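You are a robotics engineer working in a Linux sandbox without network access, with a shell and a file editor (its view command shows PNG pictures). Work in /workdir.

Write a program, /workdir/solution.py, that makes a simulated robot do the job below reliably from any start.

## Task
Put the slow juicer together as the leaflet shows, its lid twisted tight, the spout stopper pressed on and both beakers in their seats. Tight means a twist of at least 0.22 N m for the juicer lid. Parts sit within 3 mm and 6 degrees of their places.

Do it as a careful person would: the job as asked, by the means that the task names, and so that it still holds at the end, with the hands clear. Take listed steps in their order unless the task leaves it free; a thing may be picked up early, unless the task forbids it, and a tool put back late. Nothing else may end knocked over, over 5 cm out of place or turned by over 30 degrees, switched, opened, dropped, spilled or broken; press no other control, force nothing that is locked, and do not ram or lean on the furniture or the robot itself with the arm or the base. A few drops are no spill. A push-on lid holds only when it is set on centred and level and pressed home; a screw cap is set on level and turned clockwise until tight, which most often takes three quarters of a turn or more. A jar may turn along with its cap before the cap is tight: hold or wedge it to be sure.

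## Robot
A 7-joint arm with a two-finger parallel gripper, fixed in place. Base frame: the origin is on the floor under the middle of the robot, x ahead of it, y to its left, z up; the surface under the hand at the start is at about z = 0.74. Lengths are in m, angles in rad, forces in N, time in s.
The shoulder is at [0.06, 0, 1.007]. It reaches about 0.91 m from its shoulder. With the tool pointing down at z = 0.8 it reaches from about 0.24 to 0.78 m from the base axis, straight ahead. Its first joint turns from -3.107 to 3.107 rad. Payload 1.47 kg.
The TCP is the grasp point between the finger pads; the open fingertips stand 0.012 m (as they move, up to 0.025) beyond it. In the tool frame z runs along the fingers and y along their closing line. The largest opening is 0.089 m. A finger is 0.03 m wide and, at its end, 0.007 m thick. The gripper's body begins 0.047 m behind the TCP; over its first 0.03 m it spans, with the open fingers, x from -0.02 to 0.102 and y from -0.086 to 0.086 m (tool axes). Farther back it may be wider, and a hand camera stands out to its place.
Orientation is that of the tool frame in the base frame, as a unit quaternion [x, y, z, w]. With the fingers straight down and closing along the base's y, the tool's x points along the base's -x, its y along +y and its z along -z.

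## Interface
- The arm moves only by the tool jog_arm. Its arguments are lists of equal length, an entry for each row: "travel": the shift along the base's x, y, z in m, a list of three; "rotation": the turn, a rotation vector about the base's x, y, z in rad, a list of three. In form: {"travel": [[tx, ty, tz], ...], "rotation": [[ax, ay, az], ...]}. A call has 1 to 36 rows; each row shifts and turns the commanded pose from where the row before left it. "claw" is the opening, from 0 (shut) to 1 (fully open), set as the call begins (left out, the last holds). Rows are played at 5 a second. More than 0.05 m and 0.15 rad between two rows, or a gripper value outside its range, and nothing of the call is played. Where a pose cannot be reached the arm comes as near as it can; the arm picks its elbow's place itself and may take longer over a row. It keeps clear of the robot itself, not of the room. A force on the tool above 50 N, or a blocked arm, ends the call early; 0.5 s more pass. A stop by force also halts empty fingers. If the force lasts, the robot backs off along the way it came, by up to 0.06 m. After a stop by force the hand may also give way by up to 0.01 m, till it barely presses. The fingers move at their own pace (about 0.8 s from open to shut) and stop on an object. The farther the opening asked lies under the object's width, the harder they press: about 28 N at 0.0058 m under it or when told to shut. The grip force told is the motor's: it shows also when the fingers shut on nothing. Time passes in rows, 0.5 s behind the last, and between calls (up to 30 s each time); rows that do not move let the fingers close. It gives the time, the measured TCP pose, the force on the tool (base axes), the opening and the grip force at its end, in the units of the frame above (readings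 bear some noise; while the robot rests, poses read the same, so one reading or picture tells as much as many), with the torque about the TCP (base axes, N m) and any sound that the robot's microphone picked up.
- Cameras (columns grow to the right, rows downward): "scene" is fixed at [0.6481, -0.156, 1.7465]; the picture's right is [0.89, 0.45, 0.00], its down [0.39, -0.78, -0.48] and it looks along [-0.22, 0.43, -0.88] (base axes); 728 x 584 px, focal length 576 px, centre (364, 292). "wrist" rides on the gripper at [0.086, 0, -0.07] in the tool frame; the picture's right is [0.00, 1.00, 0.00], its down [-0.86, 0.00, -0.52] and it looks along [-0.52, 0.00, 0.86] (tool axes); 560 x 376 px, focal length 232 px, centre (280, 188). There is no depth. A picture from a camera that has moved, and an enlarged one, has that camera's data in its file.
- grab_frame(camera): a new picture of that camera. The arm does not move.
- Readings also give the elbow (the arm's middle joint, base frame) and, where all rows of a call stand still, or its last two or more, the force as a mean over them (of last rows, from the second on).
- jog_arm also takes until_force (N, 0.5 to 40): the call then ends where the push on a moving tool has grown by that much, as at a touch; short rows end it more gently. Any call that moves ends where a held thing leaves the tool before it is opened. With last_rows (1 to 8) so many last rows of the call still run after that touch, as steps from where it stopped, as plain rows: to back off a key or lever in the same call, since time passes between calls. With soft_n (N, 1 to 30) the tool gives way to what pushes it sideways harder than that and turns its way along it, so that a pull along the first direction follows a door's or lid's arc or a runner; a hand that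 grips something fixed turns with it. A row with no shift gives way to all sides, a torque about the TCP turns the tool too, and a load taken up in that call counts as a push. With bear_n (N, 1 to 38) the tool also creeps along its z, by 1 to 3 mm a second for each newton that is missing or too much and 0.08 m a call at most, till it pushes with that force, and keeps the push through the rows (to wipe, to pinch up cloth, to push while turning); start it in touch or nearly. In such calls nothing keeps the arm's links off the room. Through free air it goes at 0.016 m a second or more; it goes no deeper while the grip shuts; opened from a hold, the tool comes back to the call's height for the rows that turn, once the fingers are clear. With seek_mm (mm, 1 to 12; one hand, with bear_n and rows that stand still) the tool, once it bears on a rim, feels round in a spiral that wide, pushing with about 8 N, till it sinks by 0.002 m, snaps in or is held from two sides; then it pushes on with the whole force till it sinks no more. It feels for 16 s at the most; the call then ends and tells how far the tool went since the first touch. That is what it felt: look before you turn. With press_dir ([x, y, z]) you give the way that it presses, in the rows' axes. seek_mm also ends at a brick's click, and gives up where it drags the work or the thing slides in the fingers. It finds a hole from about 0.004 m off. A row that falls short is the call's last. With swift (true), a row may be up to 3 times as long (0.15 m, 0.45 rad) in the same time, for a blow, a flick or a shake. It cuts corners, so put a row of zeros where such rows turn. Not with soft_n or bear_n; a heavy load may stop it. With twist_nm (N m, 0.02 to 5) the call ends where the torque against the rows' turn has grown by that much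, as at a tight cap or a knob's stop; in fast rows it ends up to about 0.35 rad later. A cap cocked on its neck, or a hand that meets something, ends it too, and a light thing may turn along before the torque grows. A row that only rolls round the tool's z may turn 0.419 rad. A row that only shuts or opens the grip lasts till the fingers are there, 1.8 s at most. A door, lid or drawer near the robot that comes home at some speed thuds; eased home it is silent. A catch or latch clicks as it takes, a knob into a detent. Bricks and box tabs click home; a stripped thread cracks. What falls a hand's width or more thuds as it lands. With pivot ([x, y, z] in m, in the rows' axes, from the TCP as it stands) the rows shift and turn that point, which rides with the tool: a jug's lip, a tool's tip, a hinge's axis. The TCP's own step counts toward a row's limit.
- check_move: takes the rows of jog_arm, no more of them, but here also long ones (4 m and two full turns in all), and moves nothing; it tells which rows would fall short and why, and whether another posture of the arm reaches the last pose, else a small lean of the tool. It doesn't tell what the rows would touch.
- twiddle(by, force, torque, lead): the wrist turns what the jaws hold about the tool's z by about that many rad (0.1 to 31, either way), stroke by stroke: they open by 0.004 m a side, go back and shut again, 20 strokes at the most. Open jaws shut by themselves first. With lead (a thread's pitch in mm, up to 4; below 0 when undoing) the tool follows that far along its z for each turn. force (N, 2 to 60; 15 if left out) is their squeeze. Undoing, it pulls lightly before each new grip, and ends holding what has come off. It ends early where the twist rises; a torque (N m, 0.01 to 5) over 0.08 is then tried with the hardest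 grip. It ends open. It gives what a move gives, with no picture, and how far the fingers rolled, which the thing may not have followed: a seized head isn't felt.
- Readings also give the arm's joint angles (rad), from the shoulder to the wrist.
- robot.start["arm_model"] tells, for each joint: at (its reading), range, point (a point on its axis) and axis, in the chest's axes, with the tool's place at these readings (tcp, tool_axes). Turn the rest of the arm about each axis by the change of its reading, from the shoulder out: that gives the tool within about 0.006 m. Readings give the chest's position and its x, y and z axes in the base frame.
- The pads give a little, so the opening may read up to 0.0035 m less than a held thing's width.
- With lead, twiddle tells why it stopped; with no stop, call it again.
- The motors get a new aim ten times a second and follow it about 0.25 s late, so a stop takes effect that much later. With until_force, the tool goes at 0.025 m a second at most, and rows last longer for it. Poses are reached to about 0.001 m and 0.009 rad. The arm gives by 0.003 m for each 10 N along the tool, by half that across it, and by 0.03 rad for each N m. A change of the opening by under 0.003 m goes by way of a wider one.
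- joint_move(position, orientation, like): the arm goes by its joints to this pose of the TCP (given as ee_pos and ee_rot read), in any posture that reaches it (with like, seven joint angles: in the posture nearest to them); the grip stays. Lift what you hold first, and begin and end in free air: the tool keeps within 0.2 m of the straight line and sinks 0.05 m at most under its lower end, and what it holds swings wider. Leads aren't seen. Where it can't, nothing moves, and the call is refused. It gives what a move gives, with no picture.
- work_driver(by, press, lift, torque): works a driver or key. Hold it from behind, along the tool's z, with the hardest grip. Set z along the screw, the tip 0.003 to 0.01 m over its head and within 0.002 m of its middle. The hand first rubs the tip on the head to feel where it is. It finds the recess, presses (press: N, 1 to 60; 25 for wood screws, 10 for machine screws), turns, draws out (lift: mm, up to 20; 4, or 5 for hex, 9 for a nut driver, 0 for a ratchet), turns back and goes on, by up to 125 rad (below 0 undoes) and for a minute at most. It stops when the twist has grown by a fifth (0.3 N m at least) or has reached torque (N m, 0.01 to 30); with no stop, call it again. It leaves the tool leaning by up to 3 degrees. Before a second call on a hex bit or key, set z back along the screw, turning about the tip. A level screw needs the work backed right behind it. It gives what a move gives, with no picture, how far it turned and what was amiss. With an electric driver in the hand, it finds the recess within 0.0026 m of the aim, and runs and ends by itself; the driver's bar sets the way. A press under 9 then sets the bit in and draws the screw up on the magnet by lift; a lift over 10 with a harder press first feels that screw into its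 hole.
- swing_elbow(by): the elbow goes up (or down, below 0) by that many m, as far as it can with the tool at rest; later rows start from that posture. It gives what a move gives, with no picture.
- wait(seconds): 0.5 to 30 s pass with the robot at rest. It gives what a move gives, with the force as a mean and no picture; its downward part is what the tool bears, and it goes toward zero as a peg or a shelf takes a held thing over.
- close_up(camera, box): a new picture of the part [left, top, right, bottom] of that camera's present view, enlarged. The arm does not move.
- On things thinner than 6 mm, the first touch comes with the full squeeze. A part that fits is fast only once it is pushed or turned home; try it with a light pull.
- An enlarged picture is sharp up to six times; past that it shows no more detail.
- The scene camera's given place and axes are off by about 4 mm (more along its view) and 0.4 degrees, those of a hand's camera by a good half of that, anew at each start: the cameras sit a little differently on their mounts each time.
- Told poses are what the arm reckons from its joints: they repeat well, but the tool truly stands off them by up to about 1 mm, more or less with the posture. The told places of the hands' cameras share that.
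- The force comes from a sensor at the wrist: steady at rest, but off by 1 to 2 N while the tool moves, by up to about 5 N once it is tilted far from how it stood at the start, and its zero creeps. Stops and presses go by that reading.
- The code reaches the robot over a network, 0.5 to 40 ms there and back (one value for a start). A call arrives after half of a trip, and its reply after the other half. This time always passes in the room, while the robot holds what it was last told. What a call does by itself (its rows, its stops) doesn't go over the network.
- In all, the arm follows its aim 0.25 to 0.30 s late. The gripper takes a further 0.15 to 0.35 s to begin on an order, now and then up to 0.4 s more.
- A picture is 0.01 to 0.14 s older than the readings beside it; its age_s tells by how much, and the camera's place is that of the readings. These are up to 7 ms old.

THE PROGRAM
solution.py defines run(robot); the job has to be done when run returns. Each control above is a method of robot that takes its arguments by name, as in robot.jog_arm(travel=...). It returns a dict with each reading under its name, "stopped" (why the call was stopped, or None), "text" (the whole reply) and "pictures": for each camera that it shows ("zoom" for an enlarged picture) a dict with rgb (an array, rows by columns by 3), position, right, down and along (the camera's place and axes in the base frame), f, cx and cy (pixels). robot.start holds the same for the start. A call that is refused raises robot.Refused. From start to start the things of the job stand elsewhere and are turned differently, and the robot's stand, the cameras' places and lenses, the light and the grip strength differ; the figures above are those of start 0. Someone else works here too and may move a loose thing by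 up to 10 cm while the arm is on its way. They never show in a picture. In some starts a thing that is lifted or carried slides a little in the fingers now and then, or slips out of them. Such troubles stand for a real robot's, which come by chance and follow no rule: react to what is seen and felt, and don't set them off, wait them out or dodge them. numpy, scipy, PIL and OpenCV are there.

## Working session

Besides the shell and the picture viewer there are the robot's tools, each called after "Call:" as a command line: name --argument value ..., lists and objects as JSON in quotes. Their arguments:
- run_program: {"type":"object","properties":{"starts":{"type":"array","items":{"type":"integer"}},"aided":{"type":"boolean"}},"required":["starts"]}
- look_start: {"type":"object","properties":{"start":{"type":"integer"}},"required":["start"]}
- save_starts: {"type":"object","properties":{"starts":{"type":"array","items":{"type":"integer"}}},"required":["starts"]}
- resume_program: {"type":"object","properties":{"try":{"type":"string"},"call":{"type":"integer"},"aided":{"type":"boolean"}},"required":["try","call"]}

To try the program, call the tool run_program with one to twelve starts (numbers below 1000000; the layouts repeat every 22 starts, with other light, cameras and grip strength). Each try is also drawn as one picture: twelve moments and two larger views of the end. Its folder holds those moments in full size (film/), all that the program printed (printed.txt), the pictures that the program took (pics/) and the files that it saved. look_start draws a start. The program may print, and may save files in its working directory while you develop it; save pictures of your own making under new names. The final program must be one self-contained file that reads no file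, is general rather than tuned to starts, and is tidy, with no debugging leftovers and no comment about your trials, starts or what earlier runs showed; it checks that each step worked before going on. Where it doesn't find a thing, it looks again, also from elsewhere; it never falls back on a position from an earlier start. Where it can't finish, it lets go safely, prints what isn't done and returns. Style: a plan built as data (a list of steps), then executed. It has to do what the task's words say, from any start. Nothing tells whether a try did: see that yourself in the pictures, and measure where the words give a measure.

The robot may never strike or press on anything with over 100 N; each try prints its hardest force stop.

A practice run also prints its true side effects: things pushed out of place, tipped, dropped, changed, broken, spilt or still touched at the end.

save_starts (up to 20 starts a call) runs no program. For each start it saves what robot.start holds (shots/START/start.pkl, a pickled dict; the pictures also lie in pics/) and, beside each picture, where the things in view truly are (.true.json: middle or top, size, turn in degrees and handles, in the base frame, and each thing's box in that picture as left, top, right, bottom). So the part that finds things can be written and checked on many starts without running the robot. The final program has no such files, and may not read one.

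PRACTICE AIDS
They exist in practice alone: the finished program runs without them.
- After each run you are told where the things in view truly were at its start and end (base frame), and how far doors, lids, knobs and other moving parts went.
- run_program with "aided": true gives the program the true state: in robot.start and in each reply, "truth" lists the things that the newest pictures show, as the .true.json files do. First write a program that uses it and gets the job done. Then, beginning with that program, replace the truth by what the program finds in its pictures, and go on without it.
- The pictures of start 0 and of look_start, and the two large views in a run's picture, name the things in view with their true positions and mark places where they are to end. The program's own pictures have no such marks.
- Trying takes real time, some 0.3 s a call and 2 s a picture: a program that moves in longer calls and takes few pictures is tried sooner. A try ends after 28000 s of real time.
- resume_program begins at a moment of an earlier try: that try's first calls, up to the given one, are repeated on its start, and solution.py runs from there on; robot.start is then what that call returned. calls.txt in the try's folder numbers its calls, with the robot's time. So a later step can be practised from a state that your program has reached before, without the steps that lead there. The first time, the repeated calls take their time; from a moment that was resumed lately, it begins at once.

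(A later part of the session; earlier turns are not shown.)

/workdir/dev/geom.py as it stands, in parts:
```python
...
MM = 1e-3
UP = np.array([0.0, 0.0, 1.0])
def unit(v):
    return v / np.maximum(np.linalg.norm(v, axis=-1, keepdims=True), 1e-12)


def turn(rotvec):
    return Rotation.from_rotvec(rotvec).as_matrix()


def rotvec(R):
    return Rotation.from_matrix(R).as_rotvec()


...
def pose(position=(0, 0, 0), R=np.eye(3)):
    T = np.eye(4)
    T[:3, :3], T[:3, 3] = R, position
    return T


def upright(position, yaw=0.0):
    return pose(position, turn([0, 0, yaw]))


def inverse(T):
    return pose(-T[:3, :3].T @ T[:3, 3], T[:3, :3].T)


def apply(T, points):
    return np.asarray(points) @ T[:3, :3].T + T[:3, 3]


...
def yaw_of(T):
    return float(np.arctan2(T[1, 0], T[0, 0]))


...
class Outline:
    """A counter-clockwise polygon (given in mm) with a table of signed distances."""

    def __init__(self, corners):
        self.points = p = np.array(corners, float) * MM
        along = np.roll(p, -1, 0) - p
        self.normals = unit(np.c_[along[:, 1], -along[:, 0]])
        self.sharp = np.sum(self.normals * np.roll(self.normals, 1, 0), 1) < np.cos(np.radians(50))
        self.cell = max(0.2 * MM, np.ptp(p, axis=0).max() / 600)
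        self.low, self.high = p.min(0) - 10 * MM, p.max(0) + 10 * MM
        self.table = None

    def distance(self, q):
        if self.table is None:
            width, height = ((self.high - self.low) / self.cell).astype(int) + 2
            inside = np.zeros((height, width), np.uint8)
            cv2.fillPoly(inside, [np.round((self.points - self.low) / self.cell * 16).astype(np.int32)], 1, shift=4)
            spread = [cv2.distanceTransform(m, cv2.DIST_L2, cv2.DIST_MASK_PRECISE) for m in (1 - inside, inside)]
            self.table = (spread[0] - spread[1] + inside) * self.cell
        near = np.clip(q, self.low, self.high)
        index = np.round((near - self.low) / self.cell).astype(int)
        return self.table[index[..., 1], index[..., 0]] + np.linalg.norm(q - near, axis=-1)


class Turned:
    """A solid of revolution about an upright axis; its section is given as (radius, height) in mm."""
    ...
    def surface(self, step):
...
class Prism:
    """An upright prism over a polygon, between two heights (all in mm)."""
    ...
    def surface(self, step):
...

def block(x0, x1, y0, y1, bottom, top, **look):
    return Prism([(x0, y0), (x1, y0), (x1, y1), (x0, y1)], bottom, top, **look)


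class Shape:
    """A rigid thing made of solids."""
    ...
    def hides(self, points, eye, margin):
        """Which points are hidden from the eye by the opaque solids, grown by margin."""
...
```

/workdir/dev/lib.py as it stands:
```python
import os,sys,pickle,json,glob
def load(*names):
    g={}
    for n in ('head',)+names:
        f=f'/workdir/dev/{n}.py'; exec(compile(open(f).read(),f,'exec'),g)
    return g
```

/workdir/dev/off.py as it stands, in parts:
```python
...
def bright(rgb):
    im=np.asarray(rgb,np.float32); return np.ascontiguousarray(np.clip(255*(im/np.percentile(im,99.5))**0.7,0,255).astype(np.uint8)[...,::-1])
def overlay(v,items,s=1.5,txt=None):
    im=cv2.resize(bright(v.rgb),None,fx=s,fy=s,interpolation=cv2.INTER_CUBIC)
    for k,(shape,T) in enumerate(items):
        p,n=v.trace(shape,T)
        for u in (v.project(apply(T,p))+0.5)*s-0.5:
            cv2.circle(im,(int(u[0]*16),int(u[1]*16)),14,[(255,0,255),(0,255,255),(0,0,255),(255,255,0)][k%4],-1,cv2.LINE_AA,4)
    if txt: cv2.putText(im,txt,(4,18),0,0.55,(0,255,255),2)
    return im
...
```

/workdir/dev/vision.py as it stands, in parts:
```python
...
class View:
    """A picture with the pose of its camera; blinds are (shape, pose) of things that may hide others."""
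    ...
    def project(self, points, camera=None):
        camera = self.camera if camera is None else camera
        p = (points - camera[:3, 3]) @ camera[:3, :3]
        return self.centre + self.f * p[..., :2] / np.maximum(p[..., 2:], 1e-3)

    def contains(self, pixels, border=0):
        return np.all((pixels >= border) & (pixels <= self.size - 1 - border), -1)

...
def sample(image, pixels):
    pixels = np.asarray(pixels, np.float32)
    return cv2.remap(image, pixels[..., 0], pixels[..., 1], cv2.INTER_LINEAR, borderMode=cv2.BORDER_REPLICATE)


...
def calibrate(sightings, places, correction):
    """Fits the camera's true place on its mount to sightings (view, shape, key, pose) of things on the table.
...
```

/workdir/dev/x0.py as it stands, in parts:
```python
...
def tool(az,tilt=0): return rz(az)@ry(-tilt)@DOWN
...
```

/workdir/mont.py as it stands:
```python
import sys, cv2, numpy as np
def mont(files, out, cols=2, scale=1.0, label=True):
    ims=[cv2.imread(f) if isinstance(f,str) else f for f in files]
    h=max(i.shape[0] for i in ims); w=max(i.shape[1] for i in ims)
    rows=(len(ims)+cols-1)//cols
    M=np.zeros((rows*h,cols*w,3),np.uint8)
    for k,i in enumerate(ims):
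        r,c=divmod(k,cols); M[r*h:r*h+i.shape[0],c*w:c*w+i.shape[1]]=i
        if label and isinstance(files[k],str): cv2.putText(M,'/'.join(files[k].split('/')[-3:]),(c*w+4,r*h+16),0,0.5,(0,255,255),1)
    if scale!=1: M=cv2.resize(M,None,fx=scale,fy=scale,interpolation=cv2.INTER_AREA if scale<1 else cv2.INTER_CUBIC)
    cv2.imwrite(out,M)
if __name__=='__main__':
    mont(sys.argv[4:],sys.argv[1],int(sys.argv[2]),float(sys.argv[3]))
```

View /workdir/tmp/a.png

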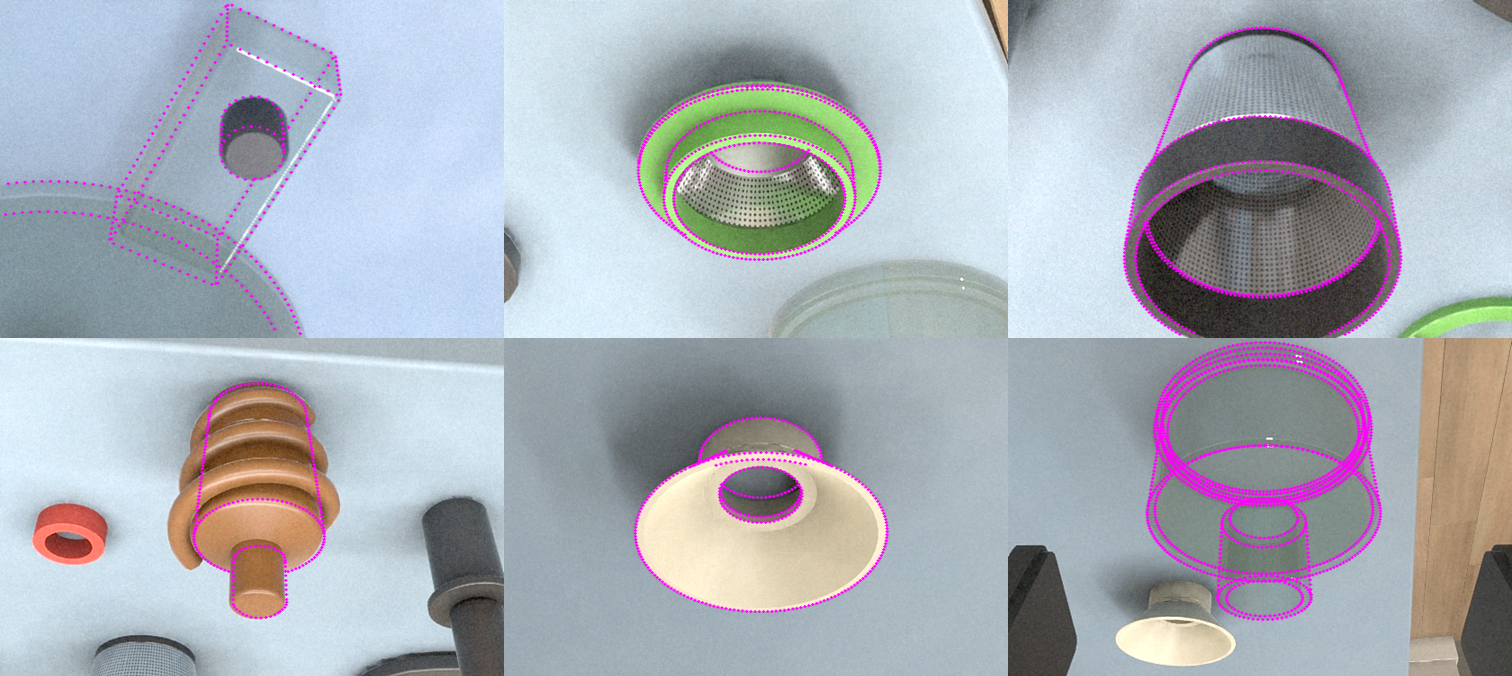

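```bash
cd /workdir
cat > dev/parts.py <<'EOF'
# ---------------------------------------------------------------- the things (sizes in mm)

TABLE = 0.74


def arc(radius, start, end, count, centre=(0, 0)):
    return [(centre[0] + radius * np.cos(t), centre[1] + radius * np.sin(t))
            for t in np.radians(np.linspace(start, end, count + 1))]


def mirrored(corners):
    return [(x, -y) for x, y in corners[::-1]]


def tube(inner, outer, bottom, top, **look):
    return Turned([(inner, bottom), (outer, bottom), (outer, top), (inner, top)], **look)


def beaker(**look):
    return Shape(Turned([(0, 0), (31.7, 0), (36, 80), (33, 80), (29, 4), (0, 4)], **look))


PLATE = arc(41.5, 0, 90, 3, (110.5, 22.5)) + arc(31.5, 90, 180, 4, (-120.5, 32.5))
COLLAR = arc(61.2, 13.7, 159.9, 8) + arc(53.7, 159.9, 13.7, 8)
BASE = Shape(Prism(PLATE + mirrored(PLATE), 0, 11.6), tube(0, 60.7, 11.6, 115.6), tube(0, 5.4, 115.6, 151),
             Prism(COLLAR, 115.6, 123.8), Prism(mirrored(COLLAR), 115.6, 123.8),
             tube(33.8, 36.8, 11.6, 12.8, x=106.4), tube(33.8, 36.8, 11.6, 12.8, x=-106.4))
PULP_BEAKER = beaker()
JUICE_BEAKER = beaker(clear=True)
SIEVE = Shape(Turned([(0, 0), (20, 0), (28, 19), (38, 19), (38, 21.2), (29.4, 21.2), (29.4, 31), (26.3, 31),
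                      (26.3, 21), (18.3, 1.5), (0, 1.5)]))
BOWL = Shape(Turned([(0, 0), (52.6, 0), (53, 55), (49.7, 55), (49.2, 5.3), (0, 5.3)], clear=True),
             tube(6.8, 9.7, 5.3, 19), block(-83.8, -51.7, -16.6, 16.6, 0, 19.7),
             block(-89.8, -83.8, 13.6, 16.8, 0, 21.5), block(-89.8, -83.8, -16.8, -13.6, 0, 21.5),
             block(-93.7, -89.8, 9.3, 16.8, 0, 21.5), block(-93.7, -89.8, -16.8, -9.3, 0, 21.5),
             block(50, 97.8, -11.3, 11.3, 0, 15.8, clear=True), tube(0, 5.4, 15.8, 26, x=85.9))
STOPPER = Shape(Turned([(0, 0), (10.4, 0), (10.4, 19), (9.2, 20), (0, 20)]))
GATE = Shape(block(-13, 13, -2, 2, 0, 36))
STAND = Shape(block(-20, 20, 3, 20, 0, 13), block(-20, 20, -20, -3, 0, 13), block(-20, 20, -3, 3, 0, 4, drawn=False))
RING = Shape(tube(10.5, 16, 0, 12))
CAGE = Shape(tube(43, 47, 55, 66), tube(37.8, 47, 0, 6))
BASKET = Shape(Turned([(17, 0), (29.6, 0), (38.7, 63), (40.7, 63), (40.7, 82), (37.4, 82), (37.4, 63), (36, 63),
                       (26.6, 4), (17, 4)]))
AUGER = Shape(Turned([(0, 50), (22.2, 50), (22.2, 58), (8.6, 66.5), (8.6, 82.7), (7.3, 84), (0, 84)]),
              Turned([(0, 0), (20, 0), (25, 8), (29, 49), (0, 49)], drawn=False))
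LID = Shape(Turned([(54, 0), (57, 0), (57, 8.5), (53.5, 8.5), (53.5, 62.3), (19.5, 62.3), (19.5, 100), (16, 100),
                    (16, 59.3), (50.5, 59.3), (50.5, 8.5), (54, 8.4)], clear=True))
HOPPER = Shape(Turned([(20.3, 0), (24.2, 0), (24.2, 15), (45, 40), (42, 40), (21.5, 17.4), (15.7, 17.4),
                       (15.7, 14.5), (20.3, 14.5)]))
PUSHER = Shape(Turned([(0, 0), (13, 0), (14.4, 1.5), (14.4, 45.4), (19, 45.4), (19, 48), (10.9, 48), (10.9, 84),
                       (9, 86), (0, 86)]))

EOF
cat > tmp/col.py <<'EOF'
import os; os.environ['MODS']='geom vision parts'
exec(open('/workdir/dev/off.py').read())
S={'juicer base':BASE,'juice beaker':JUICE_BEAKER,'pulp beaker':PULP_BEAKER,'juice sieve':SIEVE,'juicer bowl':BOWL,'pulp gate':GATE,'sealing ring':RING,'wiper cage':CAGE,'strainer basket':BASKET,'juicer auger':AUGER,'feed hopper':HOPPER,'food pusher':PUSHER,'spout stopper':STOPPER,'juicer lid':LID,'small drying stand':STAND}
def feats(rgb):
    l=np.log(cv2.GaussianBlur(rgb,(0,0),0.8)+6); return np.dstack([l.mean(2),l[...,0]-l[...,1],l[...,2]-l[...,1]])
A={}
for s in range(20):
    d=pickle.load(open(f'shots/{s}/start.pkl','rb'))
    for cam in ('scene','wrist'):
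        v=View(d['pictures'][cam]); F=feats(v.rgb); f=F.reshape(-1,3); m=(f[:,2]-f[:,1]>0.13)&(f[:,2]>0.03)
        t=np.median(f[m],0); A.setdefault('table',[]).append(t); A.setdefault('tabsd',[]).append(np.percentile(f[m]-t,[5,95],axis=0).ravel())
        for th in json.load(open(f'shots/{s}/pics/000_{cam}.true.json'))['things']:
            if th['name'] not in S: continue
            sh=S[th['name']]; T=upright(th['centre'][:2]+[th['foot_top_z'][0]],np.radians(th['yaw']))
            if th['name']=='juicer base': P=np.array([[0,20,115],[20,20,115],[-20,-20,115]])*MM
            else: P=sh.surface(4*MM)
            u=v.project(apply(T,P))
            if not v.contains(u).all() or (cam=='wrist' and u[:,1].max()>215): continue
            A.setdefault(th['name'],[]).append(np.median(sample(F,u[None])[0],0)-t)
for k,a in A.items():
    a=np.array(a); print(f'{k:20s}',len(a),np.median(a,0),np.percentile(a,10,axis=0),np.percentile(a,90,axis=0))
ims=[]
for s in (2,4,5):
    d=pickle.load(open(f'shots/{s}/start.pkl','rb')); v=View(d['pictures']['scene'])
    th=[t for t in json.load(open(f'shots/{s}/pics/000_wrist.true.json'))['things'] if 'leaflet' in t['name']][0]
    T=upright(th['centre'][:2]+[0.74],np.radians(th['yaw']))
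    im=overlay(v,[(Shape(block(-210,210,-96.5,96.5,0,265,clear=True)),T)],0.85); ims.append(im)
mont(ims,'tmp/a.png',3)
EOF
python3 tmp/col.py
```

```text
table                40 [ 4.76 -0.12  0.08] [ 4.66 -0.15  0.06] [ 4.91 -0.09  0.14]
tabsd                40 [-0.32 -0.01 -0.02  0.13  0.02  0.01] [-0.46 -0.02 -0.06  0.09  0.01  0.01] [-0.19 -0.01 -0.01  0.17  0.03  0.02]
juicer base          24 [ 0.36  0.18 -0.25] [ 0.22  0.18 -0.26] [ 0.45  0.19 -0.24]
juice beaker         24 [-0.31 -0.01 -0.09] [-0.36 -0.03 -0.1 ] [-0.21  0.01 -0.07]
pulp beaker          21 [-1.17  0.06 -0.03] [-1.28  0.04 -0.06] [-0.85  0.12 -0.01]
juice sieve          32 [-0.5  -0.24 -0.6 ] [-0.57 -0.31 -0.74] [-0.29 -0.11 -0.34]
juicer bowl          27 [-0.38  0.   -0.08] [-0.46 -0.   -0.1 ] [-0.33  0.03 -0.07]
pulp gate            36 [-0.17  0.26 -0.7 ] [-0.38  0.17 -1.01] [ 0.11  0.28 -0.23]
sealing ring         32 [-0.37  0.79 -0.08] [-0.5   0.2  -0.13] [-0.25  0.99 -0.03]
wiper cage           20 [-0.28 -0.24 -0.46] [-0.35 -0.28 -0.59] [-0.12 -0.03 -0.14]
strainer basket      23 [-0.83  0.04 -0.02] [-0.93  0.02 -0.05] [-0.61  0.08 -0.01]
juicer auger         25 [-0.61  0.46 -0.35] [-0.74  0.42 -0.4 ] [-0.5   0.48 -0.31]
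feed hopper          21 [ 0.24  0.18 -0.24] [-0.3   0.15 -0.26] [ 0.31  0.19 -0.2 ]
food pusher          26 [-0.96  0.07 -0.04] [-1.17  0.05 -0.07] [-0.69  0.11 -0.02]
spout stopper        30 [-0.2   0.65 -0.51] [-0.34  0.19 -0.7 ] [-0.01  0.73 -0.07]
juicer lid           26 [-0.33 -0.   -0.11] [-0.37 -0.02 -0.12] [-0.24  0.01 -0.09]
small drying stand   35 [-0.01  0.17 -0.17] [-0.11  0.16 -0.19] [ 0.08  0.18 -0.16]
```

View /workdir/tmp/a.png

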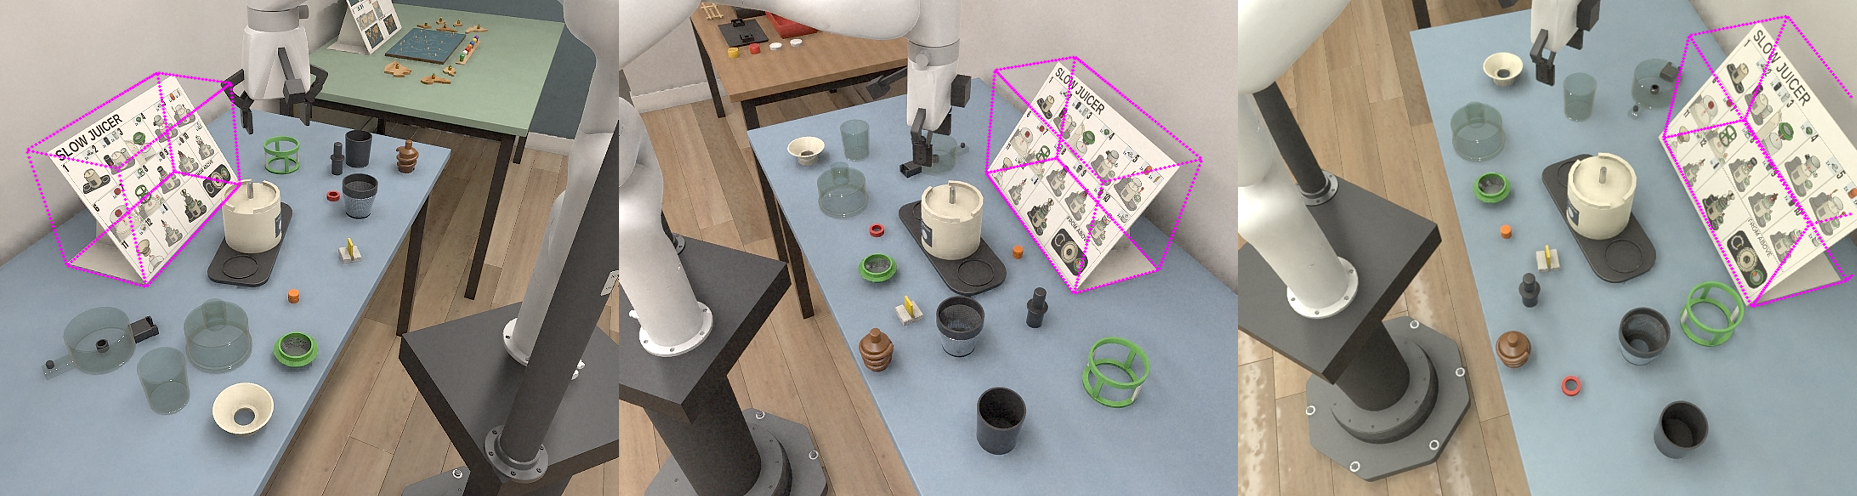

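```bash
cd /workdir
python3 - <<'EOF'
s=open('/workdir/dev/geom.py').read()
s=s.replace('''def block(x0''','''class Laid:
    """A solid moved to another pose."""

    def __init__(self, solid, T):
        self.solid, self.T, self.back = solid, T, inverse(T)
        self.clear, self.drawn = solid.clear, solid.drawn

    def distance(self, points):
        return self.solid.distance(apply(self.back, points))

    def surface(self, step):
        return apply(self.T, self.solid.surface(step))

    def edges(self, eye, step):
        points, tangents = self.solid.edges(apply(self.back, eye), step)
        return apply(self.T, points), tangents @ self.T[:3, :3].T


def slab(corners, half_width, **look):
    """A prism that lies along x, over a polygon in (y, z)."""
    return Laid(Prism(corners, -half_width, half_width, **look), pose(R=np.eye(3)[:, [1, 2, 0]]))


def block(x0''')
s=s.replace('''        self.sharp = np.sum''','''        self.sharp = np.sum''')
s=s.replace('''    """A counter-clockwise polygon (given in mm) with a table of signed distances."""

    def __init__(self, corners):
        self.points = p = np.array(corners, float) * MM
''','''    """A polygon (given in mm) with a table of signed distances."""

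    def __init__(self, corners):
        p = np.array(corners, float) * MM
        self.points = p = p if cv2.contourArea(np.float32(corners), oriented=True) > 0 else p[::-1]
''')
open('/workdir/dev/geom.py','w').write(s)
s=open('/workdir/dev/parts.py').read()
s=s.rstrip()+'''
LEAFLET = Shape(slab([(-96.5, 0), (96.5, 0), (57, 265)], 210))

'''
open('/workdir/dev/parts.py','w').write(s)
EOF
cat > dev/head.py <<'EOF'
from collections import namedtuple
from functools import lru_cache

import cv2
import numpy as np
from scipy.spatial.transform import Rotation

EOF
cat > dev/arm.py <<'EOF'
# ---------------------------------------------------------------- hand and arm

SHOULDER = np.array([0.06, 0.0, 1.007])
UPPER_ARM, FOREARM = 0.2977, 0.3512
FULL_GAP = 0.089
PAD_HALF_WIDTH = 15.5 * MM
DOWN = np.diag([1.0, -1.0, -1.0])

PALM = (Laid(Prism([(-21, -47), (21, -47), (38, -153), (-38, -153)], -52, 52), pose(R=turn([np.pi / 2, 0, 0]))),
        tube(0, 40, -250, -153), block(76, 108, -13, 13, -96, -62), block(36, 80, -5, 5, -124, -85),
        block(-56, -33, -20, 20, -117, -77))


class Trouble(Exception):
    """A step did not go as planned and has to be taken up again."""


def fingertip(gap):
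    """How far the fingertips stand beyond the TCP at this opening."""
    return (np.sqrt(55 ** 2 - (gap / MM / 2 - 8.9) ** 2) - 30) * MM


@lru_cache(None)
def hand_at(gap_mm):
    h, t = gap_mm / 2, fingertip(gap_mm * MM) / MM
    swing = np.arcsin(35.5 / 55) - np.arcsin((h - 8.9) / 55)
    y, z = 35 + 52 * np.cos(swing) - 22 * np.sin(swing), -90 + 52 * np.sin(swing) + 22 * np.cos(swing)
    outlines = [([(h, t), (h + 7, t), (h + 7, t - 38), (h, t - 38)], 15.5),
                ([(h + 7, t - 7), (h + 14, t - 7), (h + 16, t - 38), (h + 7, t - 38)], 13),
                ([(h + 3, t - 38), (h + 18, t - 38), (y, z + 3), (y, z - 5), (35, -90), (14, -75)], 14)]
    return Shape(*PALM, *(slab([(side * a, b) for a, b in corners], half)
                          for corners, half in outlines for side in (1, -1)))


def hand(gap):
    return hand_at(int(np.clip(round(gap / MM), 0, 89)))


def bearing(point):
    return float(np.arctan2(point[1] - SHOULDER[1], point[0] - SHOULDER[0]))


def span(point):
    return float(np.hypot(point[0] - SHOULDER[0], point[1] - SHOULDER[1]))


Posture = namedtuple("Posture", "elbow wrist stretch bend roll")


def posture(T):
    """How the arm stands, elbow up, with its tool at T."""
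    z = T[:3, 2]
    flange = T[:3, 3] - 0.247 * z - SHOULDER
    forearm = flange
    for _ in range(5):
        out = unit(forearm - (forearm @ z) * z)
        wrist = flange - 0.076 * out
        stretch = np.linalg.norm(wrist)
        d = np.clip(stretch, 0.1, UPPER_ARM + FOREARM - 1e-4)
        level = unit(wrist * [1, 1, 0])
        slope = np.arcsin(wrist[2] / stretch) - np.arccos((FOREARM ** 2 + d ** 2 - UPPER_ARM ** 2) / (2 * FOREARM * d))
        forearm = np.cos(slope - 0.2225) * level + np.sin(slope - 0.2225) * UP
    elbow = wrist - FOREARM * (np.cos(slope) * level + np.sin(slope) * UP)
    return Posture(elbow + SHOULDER, wrist + SHOULDER, stretch, np.arccos(forearm @ z),
                   np.arctan2(out @ T[:3, 1] * -1, out @ T[:3, 0]))


def reachable(T, slack=0.0):
    arm = posture(T)
    return (0.22 - slack < arm.stretch < 0.638 + slack and 0.45 - 10 * slack < arm.bend < 2.6
            and abs(arm.roll) < 2.85 + 10 * slack)


def polar(T):
    """A tool pose as bearing, distance and height, with its lean and roll as seen along that bearing."""
    angle = bearing(T[:3, 3])
    R = turn([0, 0, -angle]) @ T[:3, :3] @ DOWN
    lean = unit(np.cross(UP, R[:, 2])) * np.arccos(np.clip(R[2, 2], -1, 1))
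    return np.array([angle, span(T[:3, 3]), T[2, 3], lean[0], lean[1], yaw_of(turn(-lean) @ R)])


def from_polar(angle, distance, height, lean_x=0.0, lean_y=0.0, roll=0.0):
    position = [SHOULDER[0] + distance * np.cos(angle), SHOULDER[1] + distance * np.sin(angle), height]
    return pose(position, turn([0, 0, angle]) @ turn([lean_x, lean_y, 0]) @ turn([0, 0, roll]) @ DOWN)


def sweep(corners, step=0.04, twist=0.125):
    """Tool poses along a way through polar corners, starting and ending gently."""
    corners = np.array(corners)
    legs = np.diff(corners, axis=0)
    shift = np.linalg.norm(np.c_[legs[:, 0] * np.maximum(corners[1:, 1], corners[:-1, 1]), legs[:, 1:3]], axis=1)
    spin = np.hypot(legs[:, 0] + legs[:, 5], np.linalg.norm(legs[:, 3:5], axis=1))
    poses = []
    for start, leg, rows in zip(corners, legs, np.maximum(shift / step, spin / twist)):
        if rows > 0.003:
            pace = np.r_[0.5, np.ones(int(np.ceil(rows - 1))), 0.5]
            poses += [from_polar(*(start + share * leg)) for share in np.cumsum(pace) / pace.sum()]
    return poses


class Arm:
    """Moves the tool along given poses and takes the hand camera's pictures."""

    def __init__(self, robot):
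        self.robot = robot
        self.reading = robot.start
        self.correction = np.eye(4)
        self.offsets = []
        self.wide = robot.start["pictures"]["wrist"]
        self.align(View(self.wide))

    def told(self):
        return pose(self.reading["ee_pos"], Rotation.from_quat(self.reading["ee_rot"]).as_matrix())

    def align(self, view):
        """Keeps the readings of the tool's pose in step with the finer ones that come with pictures."""
        told = self.told()
        self.offsets.append(np.r_[view.tool[:3, 3] - told[:3, 3], rotvec(view.tool[:3, :3] @ told[:3, :3].T)])

    @property
    def tool(self):
        offset, told = np.mean(self.offsets, 0), self.told()
        return pose(told[:3, 3] + offset[:3], turn(offset[3:]) @ told[:3, :3])

    @property
    def gap(self):
        return self.reading["finger_gap"]

    @property
    def force(self):
        return np.array(self.reading["wrist_force"])

    def follow(self, poses, **how):
        """Plays the poses as rows; gives the reason if the robot stopped early."""
        poses = [self.tool] + list(poses)
        for first in range(0, len(poses) - 1, 36):
            pairs = list(zip(poses[first:first + 36], poses[first + 1:first + 37]))
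            self.reading = self.robot.jog_arm(
                travel=[(b - a)[:3, 3].tolist() for a, b in pairs],
                rotation=[rotvec(b[:3, :3] @ a[:3, :3].T).tolist() for a, b in pairs], **how)
            if self.reading["stopped"]:
                return self.reading["stopped"]
        return None

    def line(self, goal, step=0.02, **how):
        start = self.tool
        shift, spin = (goal - start)[:3, 3], rotvec(goal[:3, :3] @ start[:3, :3].T)
        rows = int(max(np.linalg.norm(shift) / step, np.linalg.norm(spin) / 0.08)) + 1
        return self.follow([pose(start[:3, 3] + k * shift, turn(k * spin) @ start[:3, :3])
                            for k in np.arange(1, rows + 1) / rows], **how)

    def settle(self, goal):
        """Takes out what is left of the error at a goal."""
        for _ in range(2):
            miss = inverse(goal) @ self.tool
            if np.linalg.norm(miss[:3, 3]) < 0.35 * MM and np.linalg.norm(rotvec(miss[:3, :3])) < 0.004:
                break
            self.line(goal)

    def claw(self, gap):
        self.follow([self.tool], claw=float(np.clip(gap / FULL_GAP, 0, 1)))

    def look(self, points=None):
        """A picture of the hand's camera, enlarged round these points if there are any."""
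        if points is None:
            picture = self.robot.grab_frame(camera="wrist")["pictures"]["wrist"]
        else:
            wide = View(self.wide)
            pixels = wide.project(points, self.tool @ CAMERA_MOUNT @ self.correction)
            low, high = (np.clip(p, 0, wide.size) for p in (pixels.min(0), pixels.max(0)))
            size = wide.size * np.clip(np.max((high - low + 10) / wide.size), 0.2, 1)
            corner = np.clip((low + high - size) / 2, 0, wide.size - size)
            box = [int(round(c)) for c in (*corner, *(corner + size))]
            picture = self.robot.close_up(camera="wrist", box=box)["pictures"]["zoom"]
        view = View(picture, self.correction)
        self.align(view)
        view.blinds.append((hand(self.gap), view.tool))
        return view

EOF
cat > tmp/t.py <<'EOF'
import os; os.environ['MODS']='geom vision parts arm'
exec(open('/workdir/dev/off.py').read())
L=pickle.load(open('runs/004_start1/views.pkl','rb'))
for l in L[::8]:
    T=View(l['pic']).tool; p=posture(T); print(l['q'],np.round([p.stretch,p.bend,p.roll],3),np.abs(from_polar(*polar(T))-T).max())
L=pickle.load(open('runs/005_start5/views.pkl','rb'))
for l in L[8:20:3]:
    T=View(l['pic']).tool; p=posture(T); print(l['q'],np.round([p.stretch,p.bend,p.roll],3),np.abs(from_polar(*polar(T))-T).max())
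C=pose(np.array([-1.77,1.77,-4.25])*MM,turn(np.array([-.23,1.52,1.94])*1e-3)); ims=[]
for l in L[24:30:2]:
    v=View(l['pic'],C); h=hand(l['gap']); im=bright(v.rgb)
    u,w=np.meshgrid(np.arange(0,560,3.),np.arange(0,376,3.)); d=np.stack([(u-v.centre[0])/v.f,(w-v.centre[1])/v.f,1+0*u],-1).reshape(-1,3)
    P=apply(inverse(v.tool)@v.camera,d*0.2); m=h.hides(P,apply(inverse(v.tool),v.eye),0.8*MM)
    im[w.ravel()[m].astype(int),u.ravel()[m].astype(int)]=(255,0,255); ims.append(im[170:])
mont(ims,'tmp/a.png',3)
EOF
python3 tmp/t.py
```

```text
[0.824, 0.257, -0.03, 1.524, 0.009, 1.367, -0.002] [0.55 1.37 0.  ] 6.227787383017436e-14
[1.524, 0.681, 0.07, 1.187, -0.045, 1.279, -2.367] [ 0.6   1.28 -2.39] 1.9131397854810217e-14
[1.669, -0.499, -0.36, 2.592, -0.192, 1.031, -2.117] [ 0.3   1.01 -2.29] 5.066433383937863e-14
[1.014, -0.62, -0.209, 2.69, -0.129, 1.065, -2.136] [ 0.27  1.06 -2.26] 2.093377554635012e-14
[0.429, 0.808, 0.044, 0.972, -0.035, 1.363, -2.377] [ 0.62  1.37 -2.39] 1.8399409600078354e-13
[0.279, -0.145, -0.099, 2.309, -0.016, 0.981, -2.309] [ 0.38  0.98 -2.32] 1.74946862552261e-15
[0.216, 0.688, 0.038, 1.175, -0.028, 1.283, -2.377] [ 0.6   1.28 -2.39] 1.0302956404695252e-14
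[1.841, -0.199, -0.293, 2.356, -0.068, 0.981, -2.265] [ 0.36  0.98 -2.32] 3.666381434563881e-14
[2.032, -0.599, -0.525, 2.8, -0.646, 0.686, -2.316] [ 0.23  0.57 -2.65] 2.220446049250313e-16
[1.592, 0.267, -0.244, 1.972, 0.44, 0.778, 1.911] [0.46 0.75 1.97] 6.106226635438361e-16
[0.791, -0.962, -0.553, 2.964, -0.773, 0.916, -2.201] [ 0.18  0.72 -2.66] 3.3306690738754696e-16
[-0.422, -0.628, 0.473, 2.775, 0.698, 0.948, 1.531] [0.24 0.81 1.78] 1.4988010832439613e-15
```

View /workdir/tmp/a.png

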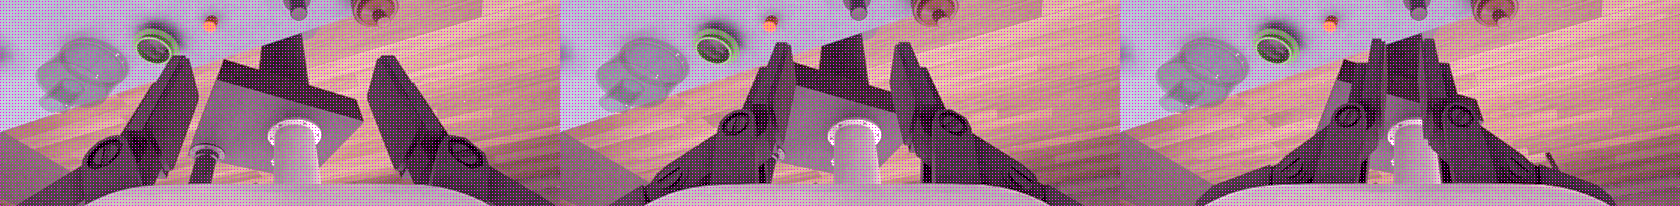

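```bash
cd /workdir; ls -la . dev tmp runs
```

```text
.:
total 48
drwxr-xr-x  8 agent agent 4096 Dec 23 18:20 .
drwxr-xr-x 22 root  root  4096 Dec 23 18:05 ..
drwxr-xr-x  2 agent agent 4096 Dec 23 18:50 dev
-rw-r--r--  1 agent agent  762 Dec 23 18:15 mont.py
drwxr-xr-x  2 agent agent 4096 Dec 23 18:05 pics
drwxr-xr-x  7 agent agent 4096 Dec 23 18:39 runs
drwxr-xr-x 22 agent agent 4096 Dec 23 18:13 shots
-rw-r--r--  1 agent agent 3564 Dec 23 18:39 solution.py
drwxr-xr-x  3 agent agent 4096 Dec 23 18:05 start0
drwxr-xr-x  2 agent agent 4096 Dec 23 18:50 tmp

dev:
total 60
drwxr-xr-x 2 agent agent  4096 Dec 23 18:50 .
drwxr-xr-x 8 agent agent  4096 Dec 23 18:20 ..
-rw-r--r-- 1 agent agent  7610 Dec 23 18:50 arm.py
-rw-r--r-- 1 agent agent 10014 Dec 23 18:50 geom.py
-rw-r--r-- 1 agent agent   144 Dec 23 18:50 head.py
-rw-r--r-- 1 agent agent   176 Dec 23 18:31 lib.py
-rw-r--r-- 1 agent agent  1968 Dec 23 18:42 off.py
-rw-r--r-- 1 agent agent  3003 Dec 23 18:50 parts.py
-rw-r--r-- 1 agent agent  9266 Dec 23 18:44 vision.py
-rw-r--r-- 1 agent agent  2022 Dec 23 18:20 x0.py

runs:
total 28
drwxr-xr-x 7 agent agent 4096 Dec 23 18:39 .
drwxr-xr-x 8 agent agent 4096 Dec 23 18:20 ..
drwxr-xr-x 4 agent agent 4096 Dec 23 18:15 002_start0
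drwxr-xr-x 4 agent agent 4096 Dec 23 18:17 003_start1
drwxr-xr-x 4 agent agent 4096 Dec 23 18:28 004_start1
drwxr-xr-x 4 agent agent 4096 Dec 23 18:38 005_start5
drwxr-xr-x 4 agent agent 4096 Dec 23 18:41 006_start11

tmp:
total 14976
drwxr-xr-x 2 agent agent    4096 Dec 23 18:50 .
drwxr-xr-x 8 agent agent    4096 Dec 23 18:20 ..
-rw-r--r-- 1 agent agent  760988 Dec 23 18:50 a.png
-rw-r--r-- 1 agent agent 2539147 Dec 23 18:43 b.png
-rw-r--r-- 1 agent agent    1483 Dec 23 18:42 bw.py
-rw-r--r-- 1 agent agent 3299771 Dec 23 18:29 c.png
-rw-r--r-- 1 agent agent    1362 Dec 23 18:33 cal.py
-rw-r--r-- 1 agent agent    2023 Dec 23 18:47 col.py
-rw-r--r-- 1 agent agent     278 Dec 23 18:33 corr4.pkl
-rw-r--r-- 1 agent agent     440 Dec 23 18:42 corr6.pkl
-rw-r--r-- 1 agent agent 4140019 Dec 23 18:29 d.png
-rw-r--r-- 1 agent agent     915 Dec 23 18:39 g.py
-rw-r--r-- 1 agent agent    1939 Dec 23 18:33 h.py
-rw-r--r-- 1 agent agent 4533932 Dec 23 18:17 leaf.png
-rw-r--r-- 1 agent agent     618 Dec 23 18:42 o.py
-rw-r--r-- 1 agent agent    7176 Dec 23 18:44 sf.py
-rw-r--r-- 1 agent agent     751 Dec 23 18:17 st.py
-rw-r--r-- 1 agent agent    1017 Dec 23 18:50 t.py
```

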